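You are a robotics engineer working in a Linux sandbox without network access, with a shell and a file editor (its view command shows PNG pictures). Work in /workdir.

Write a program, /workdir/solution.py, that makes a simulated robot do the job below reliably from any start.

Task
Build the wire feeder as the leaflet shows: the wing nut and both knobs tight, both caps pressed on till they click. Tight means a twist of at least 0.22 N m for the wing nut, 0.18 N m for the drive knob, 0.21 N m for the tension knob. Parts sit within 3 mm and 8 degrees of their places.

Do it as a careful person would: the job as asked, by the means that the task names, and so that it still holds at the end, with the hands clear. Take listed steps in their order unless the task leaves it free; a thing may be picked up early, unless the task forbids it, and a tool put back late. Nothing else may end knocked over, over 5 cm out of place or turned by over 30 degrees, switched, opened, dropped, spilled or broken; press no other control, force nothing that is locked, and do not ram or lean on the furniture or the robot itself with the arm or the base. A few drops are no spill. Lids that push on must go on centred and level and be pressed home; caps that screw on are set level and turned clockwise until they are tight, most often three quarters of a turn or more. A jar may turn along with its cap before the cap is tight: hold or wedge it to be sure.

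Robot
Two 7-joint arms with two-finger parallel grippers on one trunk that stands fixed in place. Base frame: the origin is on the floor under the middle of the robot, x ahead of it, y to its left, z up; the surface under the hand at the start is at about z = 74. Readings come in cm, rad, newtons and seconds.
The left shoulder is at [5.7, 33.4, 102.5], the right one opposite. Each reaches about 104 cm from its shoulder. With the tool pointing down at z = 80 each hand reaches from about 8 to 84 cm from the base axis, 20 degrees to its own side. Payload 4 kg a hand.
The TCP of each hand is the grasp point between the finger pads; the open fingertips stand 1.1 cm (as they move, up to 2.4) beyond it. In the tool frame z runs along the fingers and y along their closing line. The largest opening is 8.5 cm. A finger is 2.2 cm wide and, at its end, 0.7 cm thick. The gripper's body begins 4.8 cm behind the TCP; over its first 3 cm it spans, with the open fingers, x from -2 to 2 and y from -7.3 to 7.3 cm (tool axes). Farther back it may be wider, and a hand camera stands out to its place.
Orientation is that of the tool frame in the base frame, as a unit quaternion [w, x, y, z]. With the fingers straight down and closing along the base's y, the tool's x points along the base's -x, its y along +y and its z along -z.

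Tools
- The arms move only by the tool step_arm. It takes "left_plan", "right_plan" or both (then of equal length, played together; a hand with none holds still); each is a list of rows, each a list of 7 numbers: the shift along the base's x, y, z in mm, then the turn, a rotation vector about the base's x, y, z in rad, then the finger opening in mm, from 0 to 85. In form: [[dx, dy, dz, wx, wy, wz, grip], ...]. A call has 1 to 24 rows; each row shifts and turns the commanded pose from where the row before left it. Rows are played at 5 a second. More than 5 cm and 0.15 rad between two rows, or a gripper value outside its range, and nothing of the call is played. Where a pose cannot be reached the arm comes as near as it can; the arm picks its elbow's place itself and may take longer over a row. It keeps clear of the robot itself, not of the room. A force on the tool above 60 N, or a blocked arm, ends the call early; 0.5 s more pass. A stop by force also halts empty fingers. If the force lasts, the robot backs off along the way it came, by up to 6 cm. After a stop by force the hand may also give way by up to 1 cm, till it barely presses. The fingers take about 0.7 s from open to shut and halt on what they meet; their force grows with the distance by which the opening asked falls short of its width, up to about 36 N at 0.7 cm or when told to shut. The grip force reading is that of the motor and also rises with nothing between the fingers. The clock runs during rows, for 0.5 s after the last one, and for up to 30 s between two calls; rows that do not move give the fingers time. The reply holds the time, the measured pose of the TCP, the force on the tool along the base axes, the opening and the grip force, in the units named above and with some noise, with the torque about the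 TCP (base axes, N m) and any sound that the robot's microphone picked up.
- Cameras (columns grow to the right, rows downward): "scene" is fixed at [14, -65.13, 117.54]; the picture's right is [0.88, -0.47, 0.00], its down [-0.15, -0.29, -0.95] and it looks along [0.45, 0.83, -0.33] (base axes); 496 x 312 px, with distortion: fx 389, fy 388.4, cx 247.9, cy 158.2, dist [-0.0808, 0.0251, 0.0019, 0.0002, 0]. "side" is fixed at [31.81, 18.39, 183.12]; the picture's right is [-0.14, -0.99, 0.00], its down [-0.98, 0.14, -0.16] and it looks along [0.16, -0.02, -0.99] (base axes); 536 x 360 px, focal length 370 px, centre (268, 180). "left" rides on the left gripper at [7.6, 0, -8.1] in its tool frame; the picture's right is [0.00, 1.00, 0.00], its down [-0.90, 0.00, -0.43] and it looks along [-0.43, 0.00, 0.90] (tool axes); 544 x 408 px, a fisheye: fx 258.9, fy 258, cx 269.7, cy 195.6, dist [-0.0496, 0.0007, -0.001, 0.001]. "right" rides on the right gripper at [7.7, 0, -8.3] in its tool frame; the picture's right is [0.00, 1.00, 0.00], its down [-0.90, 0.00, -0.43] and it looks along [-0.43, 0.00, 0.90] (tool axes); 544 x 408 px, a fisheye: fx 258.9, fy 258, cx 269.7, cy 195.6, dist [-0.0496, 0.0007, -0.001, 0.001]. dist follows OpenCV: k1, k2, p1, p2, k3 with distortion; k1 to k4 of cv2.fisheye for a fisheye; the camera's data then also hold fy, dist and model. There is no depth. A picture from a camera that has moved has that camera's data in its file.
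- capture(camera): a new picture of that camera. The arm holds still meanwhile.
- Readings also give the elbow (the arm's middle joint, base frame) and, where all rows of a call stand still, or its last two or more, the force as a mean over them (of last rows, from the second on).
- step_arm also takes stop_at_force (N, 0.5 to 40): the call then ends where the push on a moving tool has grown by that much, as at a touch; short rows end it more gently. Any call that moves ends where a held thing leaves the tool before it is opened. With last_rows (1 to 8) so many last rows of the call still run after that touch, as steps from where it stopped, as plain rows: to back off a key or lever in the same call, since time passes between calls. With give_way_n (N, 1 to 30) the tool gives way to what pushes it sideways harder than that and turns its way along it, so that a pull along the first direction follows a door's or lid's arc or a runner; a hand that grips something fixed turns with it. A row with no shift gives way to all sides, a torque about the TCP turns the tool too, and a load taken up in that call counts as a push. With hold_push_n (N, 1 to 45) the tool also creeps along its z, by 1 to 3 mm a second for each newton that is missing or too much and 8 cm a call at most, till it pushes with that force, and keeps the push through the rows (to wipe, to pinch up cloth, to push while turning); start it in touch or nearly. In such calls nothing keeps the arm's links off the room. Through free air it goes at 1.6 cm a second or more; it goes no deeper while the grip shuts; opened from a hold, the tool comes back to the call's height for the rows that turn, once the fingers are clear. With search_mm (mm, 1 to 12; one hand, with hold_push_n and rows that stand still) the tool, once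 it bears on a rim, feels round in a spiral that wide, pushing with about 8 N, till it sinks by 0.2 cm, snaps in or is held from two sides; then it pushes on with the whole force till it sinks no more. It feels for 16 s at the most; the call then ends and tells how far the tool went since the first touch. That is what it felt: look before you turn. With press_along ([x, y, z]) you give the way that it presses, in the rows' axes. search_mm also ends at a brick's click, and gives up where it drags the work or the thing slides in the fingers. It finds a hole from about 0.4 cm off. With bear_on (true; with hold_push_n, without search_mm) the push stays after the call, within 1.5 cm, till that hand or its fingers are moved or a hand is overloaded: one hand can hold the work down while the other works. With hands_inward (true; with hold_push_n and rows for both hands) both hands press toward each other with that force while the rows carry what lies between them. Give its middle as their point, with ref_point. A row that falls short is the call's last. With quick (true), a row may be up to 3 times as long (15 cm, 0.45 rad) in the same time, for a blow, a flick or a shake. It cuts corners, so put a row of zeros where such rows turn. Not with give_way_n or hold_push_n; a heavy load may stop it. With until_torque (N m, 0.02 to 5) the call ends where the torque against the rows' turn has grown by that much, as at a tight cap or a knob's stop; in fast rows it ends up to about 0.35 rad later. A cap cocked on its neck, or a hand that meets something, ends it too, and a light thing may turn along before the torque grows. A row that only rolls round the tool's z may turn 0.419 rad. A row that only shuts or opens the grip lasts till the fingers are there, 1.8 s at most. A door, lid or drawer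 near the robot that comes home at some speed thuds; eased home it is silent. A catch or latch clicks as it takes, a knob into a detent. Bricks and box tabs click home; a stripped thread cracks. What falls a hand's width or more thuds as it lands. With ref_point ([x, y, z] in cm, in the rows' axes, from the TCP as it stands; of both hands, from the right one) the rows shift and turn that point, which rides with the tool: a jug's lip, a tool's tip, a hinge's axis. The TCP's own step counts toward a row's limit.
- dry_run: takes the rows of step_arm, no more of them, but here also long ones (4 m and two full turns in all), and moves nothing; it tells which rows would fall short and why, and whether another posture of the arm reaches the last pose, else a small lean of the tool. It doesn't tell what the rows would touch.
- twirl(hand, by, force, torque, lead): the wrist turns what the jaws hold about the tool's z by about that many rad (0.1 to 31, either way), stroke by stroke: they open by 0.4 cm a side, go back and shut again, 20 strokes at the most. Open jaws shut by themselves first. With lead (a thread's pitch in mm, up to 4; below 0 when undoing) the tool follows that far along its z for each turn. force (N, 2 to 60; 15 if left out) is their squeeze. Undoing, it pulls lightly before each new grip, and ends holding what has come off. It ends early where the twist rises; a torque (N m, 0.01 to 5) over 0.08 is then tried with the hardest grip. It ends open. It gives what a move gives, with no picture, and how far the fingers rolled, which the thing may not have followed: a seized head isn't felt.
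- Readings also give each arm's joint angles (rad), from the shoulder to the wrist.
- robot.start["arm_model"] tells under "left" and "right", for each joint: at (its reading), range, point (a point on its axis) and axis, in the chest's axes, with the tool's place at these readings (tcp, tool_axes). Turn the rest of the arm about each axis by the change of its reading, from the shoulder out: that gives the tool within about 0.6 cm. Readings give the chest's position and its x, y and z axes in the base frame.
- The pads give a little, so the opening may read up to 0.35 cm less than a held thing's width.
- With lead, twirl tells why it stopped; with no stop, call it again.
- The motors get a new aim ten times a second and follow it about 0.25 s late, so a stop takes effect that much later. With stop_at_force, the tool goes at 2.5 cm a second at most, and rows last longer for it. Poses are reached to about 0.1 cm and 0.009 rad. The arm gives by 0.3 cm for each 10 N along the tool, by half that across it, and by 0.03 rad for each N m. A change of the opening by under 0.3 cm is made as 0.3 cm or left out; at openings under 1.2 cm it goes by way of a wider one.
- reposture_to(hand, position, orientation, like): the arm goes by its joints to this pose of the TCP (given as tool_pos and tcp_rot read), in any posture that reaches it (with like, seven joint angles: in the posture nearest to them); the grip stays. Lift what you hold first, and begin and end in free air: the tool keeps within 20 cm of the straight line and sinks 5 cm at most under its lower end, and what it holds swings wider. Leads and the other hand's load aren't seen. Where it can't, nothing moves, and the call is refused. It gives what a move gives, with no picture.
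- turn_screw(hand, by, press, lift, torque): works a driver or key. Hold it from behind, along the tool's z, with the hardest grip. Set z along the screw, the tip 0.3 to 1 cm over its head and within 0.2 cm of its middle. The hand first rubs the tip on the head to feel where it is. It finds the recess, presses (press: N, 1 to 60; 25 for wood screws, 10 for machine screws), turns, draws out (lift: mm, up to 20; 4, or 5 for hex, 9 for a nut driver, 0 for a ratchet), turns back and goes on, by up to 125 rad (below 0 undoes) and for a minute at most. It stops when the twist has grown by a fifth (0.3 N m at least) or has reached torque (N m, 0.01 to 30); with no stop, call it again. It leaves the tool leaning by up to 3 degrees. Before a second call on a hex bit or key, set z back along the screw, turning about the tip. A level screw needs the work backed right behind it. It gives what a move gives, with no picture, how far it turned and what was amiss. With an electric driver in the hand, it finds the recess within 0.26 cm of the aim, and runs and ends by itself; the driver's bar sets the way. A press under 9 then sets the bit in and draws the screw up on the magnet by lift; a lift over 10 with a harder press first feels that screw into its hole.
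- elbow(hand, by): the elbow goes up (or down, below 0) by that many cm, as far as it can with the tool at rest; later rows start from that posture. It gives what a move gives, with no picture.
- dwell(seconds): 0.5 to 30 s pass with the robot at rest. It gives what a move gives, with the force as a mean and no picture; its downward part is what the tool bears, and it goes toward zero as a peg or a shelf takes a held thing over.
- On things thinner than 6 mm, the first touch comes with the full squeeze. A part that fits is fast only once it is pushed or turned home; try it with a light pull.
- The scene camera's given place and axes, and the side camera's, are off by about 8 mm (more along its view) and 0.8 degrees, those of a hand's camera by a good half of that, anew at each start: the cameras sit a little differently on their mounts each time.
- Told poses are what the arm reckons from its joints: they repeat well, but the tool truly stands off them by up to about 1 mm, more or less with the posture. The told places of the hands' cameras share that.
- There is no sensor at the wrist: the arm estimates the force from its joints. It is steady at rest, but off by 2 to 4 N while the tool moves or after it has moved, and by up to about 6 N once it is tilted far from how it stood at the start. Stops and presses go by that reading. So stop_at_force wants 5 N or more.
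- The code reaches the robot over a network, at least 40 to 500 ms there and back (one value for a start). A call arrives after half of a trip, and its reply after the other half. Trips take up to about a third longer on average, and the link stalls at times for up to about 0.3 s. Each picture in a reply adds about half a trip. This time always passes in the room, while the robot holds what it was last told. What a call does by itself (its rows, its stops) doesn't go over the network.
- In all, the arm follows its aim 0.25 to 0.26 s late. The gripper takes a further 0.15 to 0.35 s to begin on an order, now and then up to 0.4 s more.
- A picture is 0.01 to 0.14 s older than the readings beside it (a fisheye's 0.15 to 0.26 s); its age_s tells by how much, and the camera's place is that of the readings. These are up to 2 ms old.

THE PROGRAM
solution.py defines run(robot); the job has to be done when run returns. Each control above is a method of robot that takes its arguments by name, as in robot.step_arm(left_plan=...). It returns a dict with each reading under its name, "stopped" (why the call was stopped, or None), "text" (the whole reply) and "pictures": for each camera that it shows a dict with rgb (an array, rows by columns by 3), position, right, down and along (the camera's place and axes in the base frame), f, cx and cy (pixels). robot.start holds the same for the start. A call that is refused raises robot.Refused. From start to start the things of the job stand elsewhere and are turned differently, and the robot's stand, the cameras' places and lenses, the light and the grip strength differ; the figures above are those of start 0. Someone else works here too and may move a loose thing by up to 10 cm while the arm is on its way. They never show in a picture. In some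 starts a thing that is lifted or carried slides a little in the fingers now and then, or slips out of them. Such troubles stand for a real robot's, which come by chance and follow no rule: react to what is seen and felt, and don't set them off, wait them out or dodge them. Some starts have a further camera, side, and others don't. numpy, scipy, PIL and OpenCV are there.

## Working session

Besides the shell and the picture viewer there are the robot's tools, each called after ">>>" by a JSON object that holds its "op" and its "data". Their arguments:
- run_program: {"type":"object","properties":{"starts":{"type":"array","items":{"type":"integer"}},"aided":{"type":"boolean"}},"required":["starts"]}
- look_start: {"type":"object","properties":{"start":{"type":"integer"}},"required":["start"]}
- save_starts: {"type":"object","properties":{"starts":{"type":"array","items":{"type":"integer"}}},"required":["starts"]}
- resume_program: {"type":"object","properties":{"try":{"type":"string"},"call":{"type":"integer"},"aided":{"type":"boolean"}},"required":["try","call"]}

Start 0 reads:
clock: 0.0
left_tool_pos: [44.07, 31.72, 103.96]
left_tcp_rot: [0.0, -0.001, 1.0, 0.001]
left_ft_force: [0.0, 0.0, 0.0]
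left_wrist_torque: [0.0, 0.0, 0.0]
left_width: 8.51
left_grip_force: 0.2
left_joint angles: [-0.686, 0.316, -0.951, 1.646, 0.267, 1.318, 2.831]
left_elbow: [15.2, 41.6, 142.6]
right_tool_pos: [45.47, -6.79, 109.28]
right_tcp_rot: [0.0, 0.0, 1.0, 0.0]
right_ft_force: [0.0, 0.0, 0.0]
right_wrist_torque: [0.0, 0.0, 0.0]
right_width: 8.51
right_grip_force: 0.0
right_joint angles: [0.354, 0.417, -0.377, 1.208, 0.15, 1.543, 2.435]
right_elbow: [22.0, -27.69, 141.0]
chest position: [0.01, -0.0, 102.49]
chest axes: [[1.0, 0.0, 0.0], [0.0, 1.0, 0.0], [0.0, 0.0, 1.0]]
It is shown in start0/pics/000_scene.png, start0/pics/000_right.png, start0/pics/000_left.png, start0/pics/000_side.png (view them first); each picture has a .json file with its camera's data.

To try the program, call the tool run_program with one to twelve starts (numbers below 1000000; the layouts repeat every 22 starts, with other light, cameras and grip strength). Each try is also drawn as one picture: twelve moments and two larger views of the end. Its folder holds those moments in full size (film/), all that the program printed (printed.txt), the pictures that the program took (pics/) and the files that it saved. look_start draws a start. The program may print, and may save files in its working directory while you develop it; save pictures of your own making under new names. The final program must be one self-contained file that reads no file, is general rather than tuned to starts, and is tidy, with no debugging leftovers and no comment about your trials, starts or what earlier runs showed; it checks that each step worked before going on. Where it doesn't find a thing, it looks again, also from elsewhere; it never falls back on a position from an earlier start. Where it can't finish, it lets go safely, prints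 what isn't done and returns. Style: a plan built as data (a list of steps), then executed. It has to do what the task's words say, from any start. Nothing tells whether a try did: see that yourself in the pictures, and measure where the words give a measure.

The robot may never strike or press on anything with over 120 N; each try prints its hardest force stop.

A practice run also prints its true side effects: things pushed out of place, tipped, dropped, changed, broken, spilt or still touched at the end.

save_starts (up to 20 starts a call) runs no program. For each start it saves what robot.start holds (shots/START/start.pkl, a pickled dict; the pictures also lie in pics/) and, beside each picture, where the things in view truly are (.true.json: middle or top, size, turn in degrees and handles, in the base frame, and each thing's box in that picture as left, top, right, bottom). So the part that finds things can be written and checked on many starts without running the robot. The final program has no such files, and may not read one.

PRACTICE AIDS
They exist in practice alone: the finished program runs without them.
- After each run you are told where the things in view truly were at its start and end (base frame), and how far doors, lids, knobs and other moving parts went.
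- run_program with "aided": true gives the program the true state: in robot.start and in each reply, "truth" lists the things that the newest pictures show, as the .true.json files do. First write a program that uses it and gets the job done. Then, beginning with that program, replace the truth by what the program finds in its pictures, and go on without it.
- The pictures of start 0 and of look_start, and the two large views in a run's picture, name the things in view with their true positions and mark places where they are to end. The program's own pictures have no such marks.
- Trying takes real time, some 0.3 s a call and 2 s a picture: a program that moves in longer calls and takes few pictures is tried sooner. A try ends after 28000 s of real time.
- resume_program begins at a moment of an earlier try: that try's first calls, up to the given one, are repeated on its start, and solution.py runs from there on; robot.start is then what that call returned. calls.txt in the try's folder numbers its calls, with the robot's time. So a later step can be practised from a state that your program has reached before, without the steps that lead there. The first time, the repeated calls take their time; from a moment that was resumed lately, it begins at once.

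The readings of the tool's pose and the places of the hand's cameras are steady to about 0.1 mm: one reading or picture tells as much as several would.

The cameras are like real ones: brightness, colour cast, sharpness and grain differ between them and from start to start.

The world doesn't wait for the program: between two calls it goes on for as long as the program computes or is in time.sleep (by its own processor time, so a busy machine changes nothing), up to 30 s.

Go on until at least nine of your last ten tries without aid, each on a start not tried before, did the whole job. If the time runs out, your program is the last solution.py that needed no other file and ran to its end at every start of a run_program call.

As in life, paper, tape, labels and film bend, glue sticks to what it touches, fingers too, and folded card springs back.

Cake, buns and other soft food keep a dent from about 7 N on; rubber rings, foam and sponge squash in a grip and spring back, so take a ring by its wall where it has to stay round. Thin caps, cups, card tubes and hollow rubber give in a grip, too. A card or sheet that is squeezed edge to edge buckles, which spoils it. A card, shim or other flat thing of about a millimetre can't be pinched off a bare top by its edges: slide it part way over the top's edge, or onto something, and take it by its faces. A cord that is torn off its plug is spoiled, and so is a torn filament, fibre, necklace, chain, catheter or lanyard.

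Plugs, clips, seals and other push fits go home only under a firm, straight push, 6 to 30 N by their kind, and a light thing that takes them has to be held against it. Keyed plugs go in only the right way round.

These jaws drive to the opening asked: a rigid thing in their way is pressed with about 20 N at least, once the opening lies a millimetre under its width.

```bash
cd /workdir; ls -laR . | head -60; cat start0/pics/*.json | head -150; nproc; free -g; python3 -c "import numpy, scipy, cv2, PIL; print(numpy.__version__, scipy.__version__, cv2.__version__, PIL.__version__)"
```

```text
.:
total 16
drwxr-xr-x  4 agent agent 4096 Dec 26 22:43 .
drwxr-xr-x 22 root  root  4096 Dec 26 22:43 ..
drwxr-xr-x  2 agent agent 4096 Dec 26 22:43 pics
drwxr-xr-x  3 agent agent 4096 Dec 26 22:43 start0

./pics:
total 8
drwxr-xr-x 2 agent agent 4096 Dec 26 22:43 .
drwxr-xr-x 4 agent agent 4096 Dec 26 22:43 ..

./start0:
total 12
drwxr-xr-x 3 agent agent 4096 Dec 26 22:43 .
drwxr-xr-x 4 agent agent 4096 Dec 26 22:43 ..
drwxr-xr-x 2 agent agent 4096 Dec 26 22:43 pics

./start0/pics:
total 1160
drwxr-xr-x 2 agent agent   4096 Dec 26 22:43 .
drwxr-xr-x 3 agent agent   4096 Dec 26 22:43 ..
-rw-r--r-- 1 agent agent    267 Jan  1  1970 000_left.json
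-rw-r--r-- 1 agent agent 312178 Jan  1  1970 000_left.png
-rw-r--r-- 1 agent agent    265 Jan  1  1970 000_right.json
-rw-r--r-- 1 agent agent 300718 Jan  1  1970 000_right.png
-rw-r--r-- 1 agent agent    273 Jan  1  1970 000_scene.json
-rw-r--r-- 1 agent agent 236441 Jan  1  1970 000_scene.png
-rw-r--r-- 1 agent agent    196 Jan  1  1970 000_side.json
-rw-r--r-- 1 agent agent 306811 Jan  1  1970 000_side.png
{"position": [36.54, 31.79, 112.19], "right": [0.001, 1.0, 0.0017], "down": [0.9022, -0.0017, 0.4315], "along": [0.4315, 0.0011, -0.9022], "f": 258.9, "cx": 269.7, "cy": 195.6, "fy": 258.0, "dist": [-0.0496, 0.0007, -0.001, 0.001], "model": "fisheye", "age_s": 0.173}{"position": [37.8, -6.75, 117.51], "right": [0.0024, 1.0, 0.001], "down": [0.9023, -0.0026, 0.431], "along": [0.431, -0.0002, -0.9023], "f": 258.9, "cx": 269.7, "cy": 195.6, "fy": 258.0, "dist": [-0.0496, 0.0007, -0.001, 0.001], "model": "fisheye", "age_s": 0.204}{"position": [14.0, -65.13, 117.54], "right": [0.8809, -0.4734, 0.0], "down": [-0.154, -0.2866, -0.9456], "along": [0.4476, 0.8329, -0.3254], "f": 389.0, "cx": 247.9, "cy": 158.2, "fy": 388.4, "dist": [-0.0808, 0.0251, 0.0019, 0.0002, 0], "model": "radial", "age_s": 0.066}{"position": [31.81, 18.39, 183.12], "right": [-0.1441, -0.9896, 0.0], "down": [-0.9764, 0.1422, -0.1624], "along": [0.1607, -0.0234, -0.9867], "f": 369.5, "cx": 268.0, "cy": 180.0, "age_s": 0.12}2
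               total        used        free      shared  buff/cache   available
Mem:               3           0           3           0           0           3
Swap:              0           0           0
2.3.5 1.16.1 4.12.0 12.3.0
```

View /workdir/start0/pics/000_scene.png

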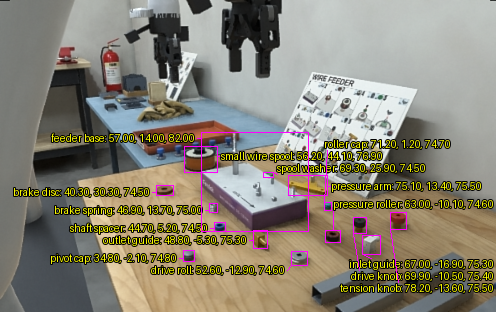

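View /workdir/start0/pics/000_right.png

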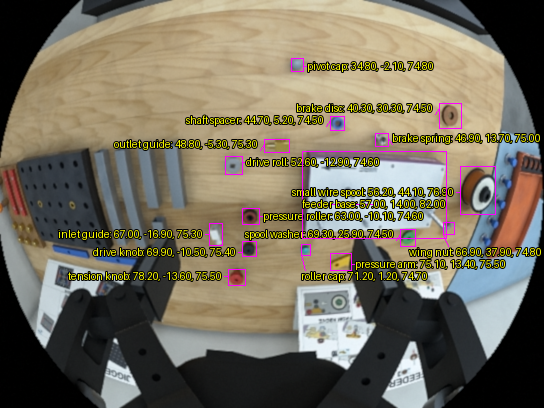

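View /workdir/start0/pics/000_left.png

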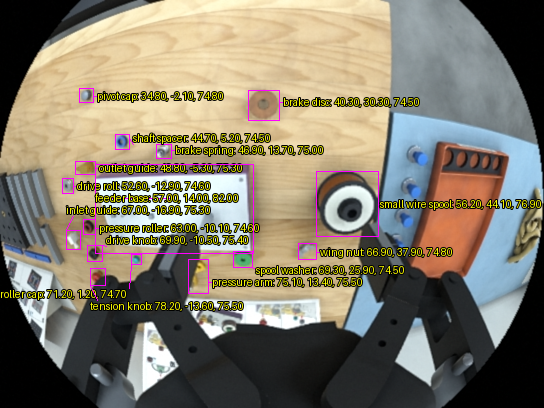

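View /workdir/start0/pics/000_side.png

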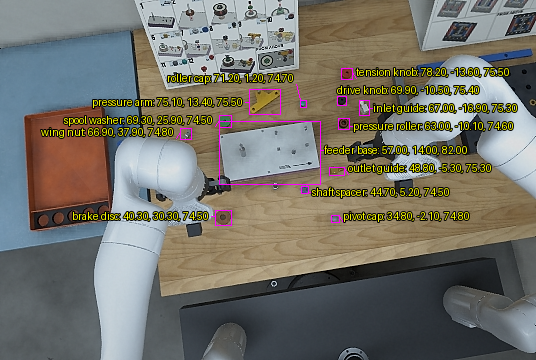

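>>> {"op": "save_starts", "data": {"starts": [0,1,2,3,4,5,6,7,8,9,10,11,12,13,14,15,16,17,18,19]}}

```text
shots/0: start.pkl, pics/000_scene.true.json, pics/000_right.true.json, pics/000_left.true.json, pics/000_side.true.json
shots/1: start.pkl, pics/000_scene.true.json, pics/000_right.true.json, pics/000_left.true.json, pics/000_side.true.json
shots/2: start.pkl, pics/000_scene.true.json, pics/000_right.true.json, pics/000_left.true.json, pics/000_side.true.json
shots/3: start.pkl, pics/000_scene.true.json, pics/000_right.true.json, pics/000_left.true.json, pics/000_side.true.json
shots/4: start.pkl, pics/000_scene.true.json, pics/000_right.true.json, pics/000_left.true.json, pics/000_side.true.json
shots/5: start.pkl, pics/000_scene.true.json, pics/000_right.true.json, pics/000_left.true.json, pics/000_side.true.json
shots/6: start.pkl, pics/000_scene.true.json, pics/000_right.true.json, pics/000_left.true.json, pics/000_side.true.json
shots/7: start.pkl, pics/000_scene.true.json, pics/000_right.true.json, pics/000_left.true.json, pics/000_side.true.json
shots/8: start.pkl, pics/000_scene.true.json, pics/000_right.true.json, pics/000_left.true.json, pics/000_side.true.json
shots/9: start.pkl, pics/000_scene.true.json, pics/000_right.true.json, pics/000_left.true.json, pics/000_side.true.json
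shots/10: start.pkl, pics/000_scene.true.json, pics/000_right.true.json, pics/000_left.true.json, pics/000_side.true.json
shots/11: start.pkl, pics/000_scene.true.json, pics/000_right.true.json, pics/000_left.true.json, pics/000_side.true.json
shots/12: start.pkl, pics/000_scene.true.json, pics/000_right.true.json, pics/000_left.true.json, pics/000_side.true.json
shots/13: start.pkl, pics/000_scene.true.json, pics/000_right.true.json, pics/000_left.true.json, pics/000_side.true.json
shots/14: start.pkl, pics/000_scene.true.json, pics/000_right.true.json, pics/000_left.true.json, pics/000_side.true.json
shots/15: start.pkl, pics/000_scene.true.json, pics/000_right.true.json, pics/000_left.true.json, pics/000_side.true.json
shots/16: start.pkl, pics/000_scene.true.json, pics/000_right.true.json, pics/000_left.true.json, pics/000_side.true.json
shots/17: start.pkl, pics/000_scene.true.json, pics/000_right.true.json, pics/000_left.true.json, pics/000_side.true.json
shots/18: start.pkl, pics/000_scene.true.json, pics/000_right.true.json, pics/000_left.true.json, pics/000_side.true.json
shots/19: start.pkl, pics/000_scene.true.json, pics/000_right.true.json, pics/000_left.true.json, pics/000_side.true.json
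```

```bash
cd /workdir; ls -R shots | head -40; cat shots/0/pics/*right.true.json
```

```text
shots:
0
1
10
11
12
13
14
15
16
17
18
19
2
3
4
5
6
7
8
9

shots/0:
pics
start.pkl

shots/0/pics:
000_left.json
000_left.png
000_left.true.json
000_right.json
000_right.png
000_right.true.json
000_scene.json
000_scene.png
000_scene.true.json
000_side.json
000_side.png
000_side.true.json

{"time_s": 0.0, "things": [{"name": "brake disc", "centre": [40.3, 30.3, 74.5], "size": [4.4, 4.4, 1.0], "yaw": -179.0, "tilt": 0, "foot_top_z": [74.0, 75.0], "box": [439, 103, 461, 128]}, {"name": "small wire spool", "centre": [56.2, 44.1, 76.9], "size": [10.0, 10.0, 5.8], "yaw": -16.0, "tilt": 0, "foot_top_z": [74.0, 79.8], "box": [460, 166, 495, 214]}, {"name": "spool washer", "centre": [69.3, 25.9, 74.5], "size": [3.6, 3.6, 1.0], "yaw": -46.0, "tilt": 0, "foot_top_z": [74.0, 75.0], "box": [400, 229, 415, 246]}, {"name": "brake spring", "centre": [46.9, 13.7, 75.0], "size": [1.8, 1.7, 2.0], "yaw": 3.0, "tilt": 0, "foot_top_z": [74.0, 76.0], "box": [375, 133, 388, 146]}, {"name": "inlet guide", "centre": [67.0, -16.9, 75.3], "size": [3.6, 1.6, 2.6], "yaw": -168.0, "tilt": 0, "foot_top_z": [74.0, 76.6], "box": [209, 223, 222, 245]}, {"name": "outlet guide", "centre": [48.8, -5.3, 75.3], "size": [4.0, 1.6, 2.6], "yaw": -91.0, "tilt": 0, "foot_top_z": [74.0, 76.6], "box": [264, 139, 289, 152]}, {"name": "shaft spacer", "centre": [44.7, 5.2, 74.5], "size": [2.2, 2.2, 1.0], "yaw": 1.0, "tilt": 0, "foot_top_z": [74.0, 75.0], "box": [330, 116, 344, 130]}, {"name": "drive roll", "centre": [52.6, -12.9, 74.6], "size": [3.0, 3.0, 1.2], "yaw": 166.0, "tilt": 0, "foot_top_z": [74.0, 75.2], "box": [225, 156, 242, 174]}, {"name": "pressure arm", "centre": [75.1, 13.4, 75.5], "size": [10.9, 5.4, 3.0], "yaw":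 118.0, "tilt": 0, "foot_top_z": [74.0, 77.0], "box": [330, 253, 351, 270]}, {"name": "pressure roller", "centre": [63.0, -10.1, 74.6], "size": [2.9, 2.9, 1.2], "yaw": 114.0, "tilt": 0, "foot_top_z": [74.0, 75.2], "box": [242, 208, 259, 224]}, {"name": "wing nut", "centre": [66.9, 37.9, 74.8], "size": [3.6, 1.7, 2.1], "yaw": 132.0, "tilt": 90, "foot_top_z": [74.0, 75.7], "box": [443, 222, 454, 234]}, {"name": "drive knob", "centre": [69.9, -10.5, 75.4], "size": [2.6, 2.6, 2.8], "yaw": 75.0, "tilt": 0, "foot_top_z": [74.0, 76.8], "box": [242, 241, 256, 256]}, {"name": "roller cap", "centre": [71.2, 1.2, 74.7], "size": [1.7, 1.7, 1.4], "yaw": -7.0, "tilt": 0, "foot_top_z": [74.0, 75.4], "box": [301, 244, 310, 255]}, {"name": "pivot cap", "centre": [34.8, -2.1, 74.8], "size": [2.0, 2.0, 1.6], "yaw": -73.0, "tilt": 0, "foot_top_z": [74.0, 75.5], "box": [291, 58, 303, 71]}, {"name": "tension knob", "centre": [78.2, -13.6, 75.5], "size": [3.2, 3.2, 3.0], "yaw": 135.0, "tilt": 0, "foot_top_z": [74.0, 77.0], "box": [228, 269, 245, 285]}, {"name": "feeder base", "centre": [57.0, 14.0, 82.0], "size": [28.0, 14.4, 16.0], "yaw": -90.0, "tilt": 0, "foot_top_z": [74.0, 90.0], "box": [302, 151, 446, 238]}]}
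```

```bash
cd /workdir; cat > dump.py <<'E'
import json,glob,sys,pickle
import numpy as np
for s in range(20):
    th={}
    for f in glob.glob(f'shots/{s}/pics/*.true.json'):
        for t in json.load(open(f))['things']:
            th[t['name']]=t
    d=pickle.load(open(f'shots/{s}/start.pkl','rb'))
    print('START',s,list(d['pictures']), d['left_tool_pos'], d['right_tool_pos'], d['chest position'])
    for n,t in sorted(th.items()):
        print('   ',n,t['centre'],t['size'],t['yaw'],t['tilt'],t['foot_top_z'],[k for k in t if k not in('name','centre','size','yaw','tilt','foot_top_z','box')])
E
python3 dump.py | head -120; python3 -c "
import pickle
d=pickle.load(open('/workdir/shots/0/start.pkl','rb'))
for k,v in d.items():
    if k!='pictures': print(k,':',v)
print({k:{kk:(vv if kk!='rgb' else vv.shape) for kk,vv in v.items()} for k,v in d['pictures'].items()})
"
```

```text
START 0 ['scene', 'right', 'left', 'side'] [44.07, 31.72, 103.96] [45.47, -6.79, 109.28] [0.01, -0.0, 102.49]
    brake disc [40.3, 30.3, 74.5] [4.4, 4.4, 1.0] -179.0 0 [74.0, 75.0] []
    brake spring [46.9, 13.7, 75.0] [1.8, 1.7, 2.0] 3.0 0 [74.0, 76.0] []
    drive knob [69.9, -10.5, 75.4] [2.6, 2.6, 2.8] 75.0 0 [74.0, 76.8] []
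    drive roll [52.6, -12.9, 74.6] [3.0, 3.0, 1.2] 166.0 0 [74.0, 75.2] []
    feeder base [57.0, 14.0, 82.0] [28.0, 14.4, 16.0] -90.0 0 [74.0, 90.0] []
    inlet guide [67.0, -16.9, 75.3] [3.6, 1.6, 2.6] -168.0 0 [74.0, 76.6] []
    outlet guide [48.8, -5.3, 75.3] [4.0, 1.6, 2.6] -91.0 0 [74.0, 76.6] []
    pivot cap [34.8, -2.1, 74.8] [2.0, 2.0, 1.6] -73.0 0 [74.0, 75.5] []
    pressure arm [75.1, 13.4, 75.5] [10.9, 5.4, 3.0] 118.0 0 [74.0, 77.0] []
    pressure roller [63.0, -10.1, 74.6] [2.9, 2.9, 1.2] 114.0 0 [74.0, 75.2] []
    roller cap [71.2, 1.2, 74.7] [1.7, 1.7, 1.4] -7.0 0 [74.0, 75.4] []
    shaft spacer [44.7, 5.2, 74.5] [2.2, 2.2, 1.0] 1.0 0 [74.0, 75.0] []
    small wire spool [56.2, 44.1, 76.9] [10.0, 10.0, 5.8] -16.0 0 [74.0, 79.8] []
    spool washer [69.3, 25.9, 74.5] [3.6, 3.6, 1.0] -46.0 0 [74.0, 75.0] []
    tension knob [78.2, -13.6, 75.5] [3.2, 3.2, 3.0] 135.0 0 [74.0, 77.0] []
    wing nut [66.9, 37.9, 74.8] [3.6, 1.7, 2.1] 132.0 90 [74.0, 75.7] []
START 1 ['scene', 'right', 'left', 'side'] [45.33, 29.97, 108.92] [50.27, -20.79, 104.96] [0.01, 0.01, 102.48]
    brake disc [41.9, 21.1, 74.5] [4.4, 4.4, 1.0] -82.0 0 [74.0, 75.0] []
    brake spring [73.5, 26.1, 75.0] [1.8, 1.7, 2.0] 54.0 0 [74.0, 76.0] []
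    drive knob [41.8, 0.6, 75.4] [2.6, 2.6, 2.8] -66.0 0 [74.0, 76.8] []
    drive roll [69.7, 14.7, 74.6] [3.0, 3.0, 1.2] -80.0 0 [74.0, 75.2] []
    inlet guide [51.5, -8.5, 75.3] [3.6, 1.6, 2.6] -65.0 0 [74.0, 76.6] []
    outlet guide [60.7, -8.9, 75.3] [4.0, 1.6, 2.6] -53.0 0 [74.0, 76.6] []
    pivot cap [71.4, 2.5, 74.8] [2.0, 2.0, 1.6] 114.0 0 [74.0, 75.5] []
    pressure arm [77.5, -20.0, 75.5] [10.9, 5.4, 3.0] 3.0 0 [74.0, 77.0] []
    pressure roller [39.7, -5.0, 74.6] [2.9, 2.9, 1.2] 17.0 0 [74.0, 75.2] []
    roller cap [45.2, -14.8, 74.7] [1.7, 1.7, 1.4] 12.0 0 [74.0, 75.4] []
    shaft spacer [68.6, -7.7, 74.5] [2.2, 2.2, 1.0] 46.0 0 [74.0, 75.0] []
    short tube [54.3, -23.7, 75.2] [12.4, 2.5, 2.5] 0.0 0 [74.0, 76.5] []
    small wire spool [47.1, 37.3, 76.9] [10.0, 10.0, 5.8] 94.0 0 [74.0, 79.8] []
    spool washer [65.7, 34.5, 74.5] [3.6, 3.6, 1.0] 71.0 0 [74.0, 75.0] []
    tension knob [66.4, -13.1, 75.5] [3.2, 3.2, 3.0] 163.0 0 [74.0, 77.0] []
    wing nut [45.6, 9.9, 74.8] [3.6, 1.7, 2.1] -156.0 90 [74.0, 75.7] []
START 2 ['scene', 'right', 'left', 'side'] [44.59, 31.02, 104.91] [53.51, -9.46, 99.88] [0.0, -0.0, 102.49]
    brake disc [75.0, 30.1, 74.5] [4.4, 4.4, 1.0] -166.0 0 [74.0, 75.0] []
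    brake spring [68.0, 35.3, 75.0] [1.8, 1.7, 2.0] 58.0 0 [74.0, 76.0] []
    drive knob [60.9, -8.3, 75.4] [2.6, 2.6, 2.8] 103.0 0 [74.0, 76.8] []
    drive roll [74.3, -13.5, 74.6] [3.0, 3.0, 1.2] 38.0 0 [74.0, 75.2] []
    inlet guide [45.2, 4.4, 75.3] [3.6, 1.6, 2.6] 118.0 0 [74.0, 76.6] []
    outlet guide [59.3, -15.4, 75.3] [4.0, 1.6, 2.6] -4.0 0 [74.0, 76.6] []
    pivot cap [81.0, 14.7, 74.8] [2.0, 2.0, 1.6] -39.0 0 [74.0, 75.5] []
    pressure arm [77.8, -0.6, 75.5] [10.9, 5.4, 3.0] -21.0 0 [74.0, 77.0] []
    pressure roller [73.9, 7.5, 74.6] [2.9, 2.9, 1.2] 122.0 0 [74.0, 75.2] []
    roller cap [69.4, -17.8, 74.7] [1.7, 1.7, 1.4] 54.0 0 [74.0, 75.4] []
    shaft spacer [44.7, -12.6, 74.5] [2.2, 2.2, 1.0] 170.0 0 [74.0, 75.0] []
    short tube [59.3, -23.7, 75.2] [12.4, 2.5, 2.5] 0.0 0 [74.0, 76.5] []
    small wire spool [49.9, 39.0, 76.9] [10.0, 10.0, 5.8] 59.0 0 [74.0, 79.8] []
    spool washer [74.4, 13.9, 74.5] [3.6, 3.6, 1.0] -37.0 0 [74.0, 75.0] []
    tension knob [50.4, -3.4, 75.5] [3.2, 3.2, 3.0] -77.0 0 [74.0, 77.0] []
    wing nut [43.5, 14.2, 74.8] [3.6, 1.7, 2.1] -170.0 90 [74.0, 75.7] []
START 3 ['scene', 'right', 'left', 'side'] [49.95, 21.44, 105.14] [50.77, -19.53, 100.73] [0.01, -0.02, 102.49]
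    brake disc [57.1, 22.5, 74.5] [4.4, 4.4, 1.0] 131.0 0 [74.0, 75.0] []
    brake spring [75.4, 14.5, 75.0] [1.8, 1.7, 2.0] 55.0 0 [74.0, 76.0] []
    drive knob [73.8, -4.2, 75.4] [2.6, 2.6, 2.8] -85.0 0 [74.0, 76.8] []
    drive roll [42.6, -21.9, 74.6] [3.0, 3.0, 1.2] -99.0 0 [74.0, 75.2] []
    feeder base [57.0, -6.0, 82.0] [28.0, 14.4, 16.0] -90.0 0 [74.0, 90.0] []
    inlet guide [46.5, -31.2, 75.3] [3.6, 1.6, 2.6] 141.0 0 [74.0, 76.6] []
    outlet guide [35.9, -15.5, 75.3] [4.0, 1.6, 2.6] 67.0 0 [74.0, 76.6] []
    pivot cap [68.1, -23.5, 74.8] [2.0, 2.0, 1.6] 88.0 0 [74.0, 75.5] []
    pressure arm [87.6, -35.3, 75.5] [10.9, 5.4, 3.0] 51.0 0 [74.0, 77.0] []
    pressure roller [53.6, -25.7, 74.6] [2.9, 2.9, 1.2] 145.0 0 [74.0, 75.2] []
    roller cap [70.4, 0.0, 74.7] [1.7, 1.7, 1.4] 169.0 0 [74.0, 75.4] []
    shaft spacer [42.0, -8.2, 74.5] [2.2, 2.2, 1.0] -165.0 0 [74.0, 75.0] []
    small wire spool [41.3, 10.0, 76.9] [10.0, 10.0, 5.8] -36.0 0 [74.0, 79.8] []
    spool washer [62.3, 15.1, 74.5] [3.6, 3.6, 1.0] -116.0 0 [74.0, 75.0] []
    tension knob [76.0, -17.4, 75.5] [3.2, 3.2, 3.0] -21.0 0 [74.0, 77.0] []
    wing nut [62.3, -29.0, 74.8] [3.6, 1.7, 2.1] -31.0 90 [74.0, 75.7] []
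START 4 ['scene', 'right', 'left', 'side'] [50.38, 37.34, 105.93] [45.43, -6.96, 108.91] [-0.02, 0.0, 102.49]
    brake disc [83.9, 44.4, 74.5] [4.4, 4.4, 1.0] 148.0 0 [74.0, 75.0] []
    brake spring [78.4, 22.7, 75.0] [1.8, 1.7, 2.0] 40.0 0 [74.0, 76.0] []
    drive knob [63.1, -3.5, 75.4] [2.6, 2.6, 2.8] 117.0 0 [74.0, 76.8] []
    drive roll [64.0, -9.1, 74.6] [3.0, 3.0, 1.2] -30.0 0 [74.0, 75.2] []
    inlet guide [39.9, -17.4, 75.3] [3.6, 1.6, 2.6] -17.0 0 [74.0, 76.6] []
    magnet [47.5, 57.0, 75.7] [3.2, 3.2, 3.5] -90.0 0 [74.0, 77.5] []
    outlet guide [75.4, -15.1, 75.3] [4.0, 1.6, 2.6] -19.0 0 [74.0, 76.6] []
    pivot cap [46.4, -3.9, 74.8] [2.0, 2.0, 1.6] -132.0 0 [74.0, 75.5] []
    pressure arm [69.7, 8.8, 75.5] [10.9, 5.4, 3.0] -93.0 0 [74.0, 77.0] []
    pressure roller [63.9, -20.4, 74.6] [2.9, 2.9, 1.2] -171.0 0 [74.0, 75.2] []
    roller cap [68.8, 29.6, 74.7] [1.7, 1.7, 1.4] 92.0 0 [74.0, 75.4] []
    shaft spacer [69.5, 22.5, 74.5] [2.2, 2.2, 1.0] -31.0 0 [74.0, 75.0] []
    small wire spool [58.5, 40.2, 76.9] [10.0, 10.0, 5.8] -67.0 0 [74.0, 79.8] []
    spool washer [71.2, 35.9, 74.5] [3.6, 3.6, 1.0] 108.0 0 [74.0, 75.0] []
    tension knob [44.2, 5.0, 75.5] [3.2, 3.2, 3.0] 109.0 0 [74.0, 77.0] []
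    wing nut [72.8, -0.7, 74.8] [3.6, 1.7, 2.1] -85.0 90 [74.0, 75.7] []
START 5 ['scene', 'right', 'left', 'side'] [49.79, 21.81, 103.43] [52.26, -14.91, 101.39] [0.01, 0.0, 102.49]
    brake disc [72.7, 24.5, 74.5] [4.4, 4.4, 1.0] -165.0 0 [74.0, 75.0] []
    brake spring [75.2, 36.1, 75.0] [1.8, 1.7, 2.0] -27.0 0 [74.0, 76.0] []
    drive knob [44.3, 12.7, 75.4] [2.6, 2.6, 2.8] -20.0 0 [74.0, 76.8] []
    drive roll [55.3, -20.8, 74.6] [3.0, 3.0, 1.2] 176.0 0 [74.0, 75.2] []
    inlet guide [57.5, -12.5, 75.3] [3.6, 1.6, 2.6] -38.0 0 [74.0, 76.6] []
    outlet guide [50.0, -15.3, 75.3] [4.0, 1.6, 2.6] -40.0 0 [74.0, 76.6] []
    pivot cap [63.3, -13.1, 74.8] [2.0, 2.0, 1.6] 31.0 0 [74.0, 75.5] []
    pressure arm [74.1, 9.9, 75.5] [10.9, 5.4, 3.0] 65.0 0 [74.0, 77.0] []
    pressure roller [41.8, -15.3, 74.6] [2.9, 2.9, 1.2] 76.0 0 [74.0, 75.2] []
    roller cap [68.4, -6.7, 74.7] [1.7, 1.7, 1.4] 78.0 0 [74.0, 75.4] []
    shaft spacer [73.1, -8.6, 74.5] [2.2, 2.2, 1.0] 94.0 0 [74.0, 75.0] []
    short tube [54.3, -28.7, 75.2] [12.4, 2.5, 2.5] 0.0 0 [74.0, 76.5] []
    small wire spool [42.9, 30.5, 76.9] [10.0, 10.0, 5.8] 96.0 0 [74.0, 79.8] []
    spool washer [58.7, 30.2, 74.5] [3.6, 3.6, 1.0] -42.0 0 [74.0, 75.0] []
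    tension knob [79.6, -20.8, 75.5] [3.2, 3.2, 3.0] 33.0 0 [74.0, 77.0] []
    wing nut [67.7, 31.1, 74.8] [3.6, 1.7, 2.1] 26.0 90 [74.0, 75.7] []
START 6 ['scene', 'right', 'left', 'side'] [51.0, 18.73, 102.01] [41.53, -19.78, 108.18] [0.0, -0.0, 102.47]
    brake disc [54.3, 35.7, 74.5] [4.4, 4.4, 1.0] 113.0 0 [74.0, 75.0] []
    brake spring [73.8, 30.3, 75.0] [1.8, 1.7, 2.0] 51.0 0 [74.0, 76.0] []
    drive knob [45.8, 11.3, 75.4] [2.6, 2.6, 2.8] -111.0 0 [74.0, 76.8] []
    drive roll [82.3, -27.2, 74.6] [3.0, 3.0, 1.2] 15.0 0 [74.0, 75.2] []
    feeder base [57.0, 4.0, 82.0] [28.0, 14.4, 16.0] -90.0 0 [74.0, 90.0] []
    inlet guide [41.8, 0.2, 75.3] [3.6, 1.6, 2.6] -144.0 0 [74.0, 76.6] []
    outlet guide [61.0, -26.8, 75.3] [4.0, 1.6, 2.6] 109.0 0 [74.0, 76.6] []
    pivot cap [65.9, -21.9, 74.8] [2.0, 2.0, 1.6] 66.0 0 [74.0, 75.5] []
    pressure arm [73.9, 4.2, 75.5] [10.9, 5.4, 3.0] -51.0 0 [74.0, 77.0] []
    pressure roller [45.5, -27.2, 74.6] [2.9, 2.9, 1.2] -105.0 0 [74.0, 75.2] []
    roller cap [50.7, -22.0, 74.7] [1.7, 1.7, 1.4] -152.0 0 [74.0, 75.4] []
    shaft spacer [74.9, -9.0, 74.5] [2.2, 2.2, 1.0] 8.0 0 [74.0, 75.0] []
    small wire spool [61.0, 25.4, 76.9] [10.0, 10.0, 5.8] -82.0 0 [74.0, 79.8] []
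    spool washer [74.3, 21.3, 74.5] [3.6, 3.6, 1.0] -31.0 0 [74.0, 75.0] []
    tension knob [70.4, -28.1, 75.5] [3.2, 3.2, 3.0] -44.0 0 [74.0, 77.0] []
    wing nut [51.5, 26.3, 74.8] [3.6, 1.7, 2.1] -164.0 90 [74.0, 75.7] []
START 7 ['scene', 'right', 'left', 'side'] [42.51, 17.54, 108.81] [48.61, -24.24, 104.99] [-0.0, 0.0, 102.5]
stopped : None
text : clock: 0.0
left_tool_pos: [44.07, 31.72, 103.96]
left_tcp_rot: [0.0, -0.001, 1.0, 0.001]
left_ft_force: [0.0, 0.0, 0.0]
left_wrist_torque: [0.0, 0.0, 0.0]
left_width: 8.51
left_grip_force: 0.2
left_joint angles: [-0.686, 0.316, -0.951, 1.646, 0.267, 1.318, 2.831]
left_elbow: [15.2, 41.6, 142.6]
right_tool_pos: [45.47, -6.79, 109.28]
right_tcp_rot: [0.0, 0.0, 1.0, 0.0]
right_ft_force: [0.0, 0.0, 0.0]
right_wrist_torque: [0.0, 0.0, 0.0]
right_width: 8.51
right_grip_force: 0.0
right_joint angles: [0.354, 0.417, -0.377, 1.208, 0.15, 1.543, 2.435]
right_elbow: [22.0, -27.69, 141.0]
chest position: [0.01, -0.0, 102.49]
chest axes: [[1.0, 0.0, 0.0], [0.0, 1.0, 0.0], [0.0, 0.0, 1.0]]
clock : 0.0
left_tool_pos : [44.07, 31.72, 103.96]
left_tcp_rot : [0.0, -0.001, 1.0, 0.001]
left_ft_force : [0.0, 0.0, 0.0]
left_wrist_torque : [0.0, 0.0, 0.0]
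left_width : 8.51
left_grip_force : 0.2
left_joint angles : [-0.686, 0.316, -0.951, 1.646, 0.267, 1.318, 2.831]
left_elbow : [15.2, 41.6, 142.6]
right_tool_pos : [45.47, -6.79, 109.28]
right_tcp_rot : [0.0, 0.0, 1.0, 0.0]
right_ft_force : [0.0, 0.0, 0.0]
right_wrist_torque : [0.0, 0.0, 0.0]
right_width : 8.51
right_grip_force : 0.0
right_joint angles : [0.354, 0.417, -0.377, 1.208, 0.15, 1.543, 2.435]
right_elbow : [22.0, -27.69, 141.0]
chest position : [0.01, -0.0, 102.49]
chest axes : [[1.0, 0.0, 0.0], [0.0, 1.0, 0.0], [0.0, 0.0, 1.0]]
arm_model : {'left': {'at': [-0.68574, 0.31643, -0.9519, 1.64532, 0.26634, 1.31737, 2.8304], 'range': [[-3.05433, 3.05433], [-2.19911, 2.19911], [-3.05433, 3.05433], [0.03491, 2.53073], [-3.05433, 3.05433], [-2.04204, 2.04204], [-3.05433, 3.05433]], 'point': [[6.0, 33.0, -12.84], [5.66, 33.42, 0.0], [10.32, 38.06, 19.99], [15.24, 41.6, 40.15], [34.31, 34.85, 35.08], [44.07, 31.71, 32.43], [44.07, 31.71, 15.68]], 'axis': [[0.0, 0.0, -1.0], [-0.6332, 0.774, 0.0], [0.2409, 0.1971, 0.9503], [0.2318, 0.9392, -0.2535], [0.9219, -0.2952, -0.2508], [0.3053, 0.9523, 0.0014], [0.0003, 0.0014, -1.0]], 'slides': [False, False, False, False, False, False, False], 'tcp': [44.08, 31.73, 1.48], 'tool_axes': [[-1.0, -0.0009, -0.0003], [-0.0009, 1.0, 0.0014], [0.0003, 0.0014, -1.0]]}, 'right': {'at': [0.35465, 0.41731, -0.37682, 1.20864, 0.1494, 1.54252, 2.43543], 'range': [[-3.05433, 3.05433], [-2.19911, 2.19911], [-3.05433, 3.05433], [0.03491, 2.53073], [-3.05433, 3.05433], [-2.04204, 2.04204], [-3.05433, 3.05433]], 'point': [[6.0, -33.0, -12.84], [6.19, -33.5, 0.0], [14.4, -31.14, 19.23], [21.99, -27.7, 38.56], [37.44, -13.7, 38.06], [45.48, -6.81, 37.76], [45.46, -6.8, 21.02]], 'axis': [[0.0, 0.0, 1.0], [-0.3473, 0.9377, 0.0], [-0.38, -0.1408, -0.9142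], [-0.6384, 0.7551, 0.1491], [-0.7606, -0.6486, 0.0284], [-0.6489, 0.7609, 0.0004], [0.0003, -0.0002, 1.0]], 'slides': [False, False, False, False, False, False, False], 'tcp': [45.46, -6.79, 6.81], 'tool_axes': [[-1.0, -0.0001, 0.0003], [-0.0001, 1.0, 0.0002], [-0.0003, 0.0002, -1.0]]}}
{'scene': {'position': array([ 14.  , -65.13, 117.54]), 'right': array([ 0.8809, -0.4734,  0.    ]), 'down': array([-0.154 , -0.2866, -0.9456]), 'along': array([ 0.4476,  0.8329, -0.3254]), 'f': 389.0, 'cx': 247.9, 'cy': 158.2, 'fy': 388.4, 'dist': array([-0.0808,  0.0251,  0.0019,  0.0002,  0.    ]), 'model': 'radial', 'age_s': 0.066, 'rgb': (312, 496, 3)}, 'right': {'position': array([ 37.8 ,  -6.75, 117.51]), 'right': array([0.0024, 1.    , 0.001 ]), 'down': array([ 0.9023, -0.0026,  0.431 ]), 'along': array([ 4.310e-01, -2.000e-04, -9.023e-01]), 'f': 258.9, 'cx': 269.7, 'cy': 195.6, 'fy': 258.0, 'dist': array([-0.0496,  0.0007, -0.001 ,  0.001 ]), 'model': 'fisheye', 'age_s': 0.204, 'rgb': (408, 544, 3)}, 'left': {'position': array([ 36.54,  31.79, 112.19]), 'right': array([0.001 , 1.    , 0.0017]), 'down': array([ 0.9022, -0.0017,  0.4315]), 'along': array([ 0.4315,  0.0011, -0.9022]), 'f': 258.9, 'cx': 269.7, 'cy': 195.6, 'fy': 258.0, 'dist': array([-0.0496,  0.0007, -0.001 ,  0.001 ]), 'model': 'fisheye', 'age_s': 0.173, 'rgb': (408, 544, 3)}, 'side': {'position': array([ 31.81,  18.39, 183.12]), 'right': array([-0.1441, -0.9896,  0.    ]), 'down': array([-0.9764,  0.1422, -0.1624]), 'along': array([ 0.1607, -0.0234, -0.9867]), 'f': 369.5, 'cx': 268.0, 'cy': 180.0, 'age_s': 0.12, 'rgb': (360, 536, 3)}}Traceback (most recent call last):
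  File "/workdir/dump.py", line 11, in <module>
    print('   ',n,t['centre'],t['size'],t['yaw'],t['tilt'],t['foot_top_z'],[k for k in t if k not in('name','centre','size','yaw','tilt','foot_top_z','box')])
    ~~~~~^^^^^^^^^^^^^^^^^^^^^^^^^^^^^^^^^^^^^^^^^^^^^^^^^^^^^^^^^^^^^^^^^^^^^^^^^^^^^^^^^^^^^^^^^^^^^^^^^^^^^^^^^^^^^^^^^^^^^^^^^^^^^^^^^^^^^^^^^^^^^^^^^^^^^
BrokenPipeError: [Errno 32] Broken pipe
```

```bash
cd /workdir; python3 -c "
import cv2,numpy as np
ims=[cv2.resize(cv2.imread(f'shots/0/pics/000_{c}.png'),None,fx=3,fy=3,interpolation=cv2.INTER_CUBIC) for c in ['scene','side','left','right']]
for c,i in zip(['scene','side','left','right'],ims): cv2.imwrite(f'/tmp/v_{c}.png',i)
"
```

```text
(no output)
```

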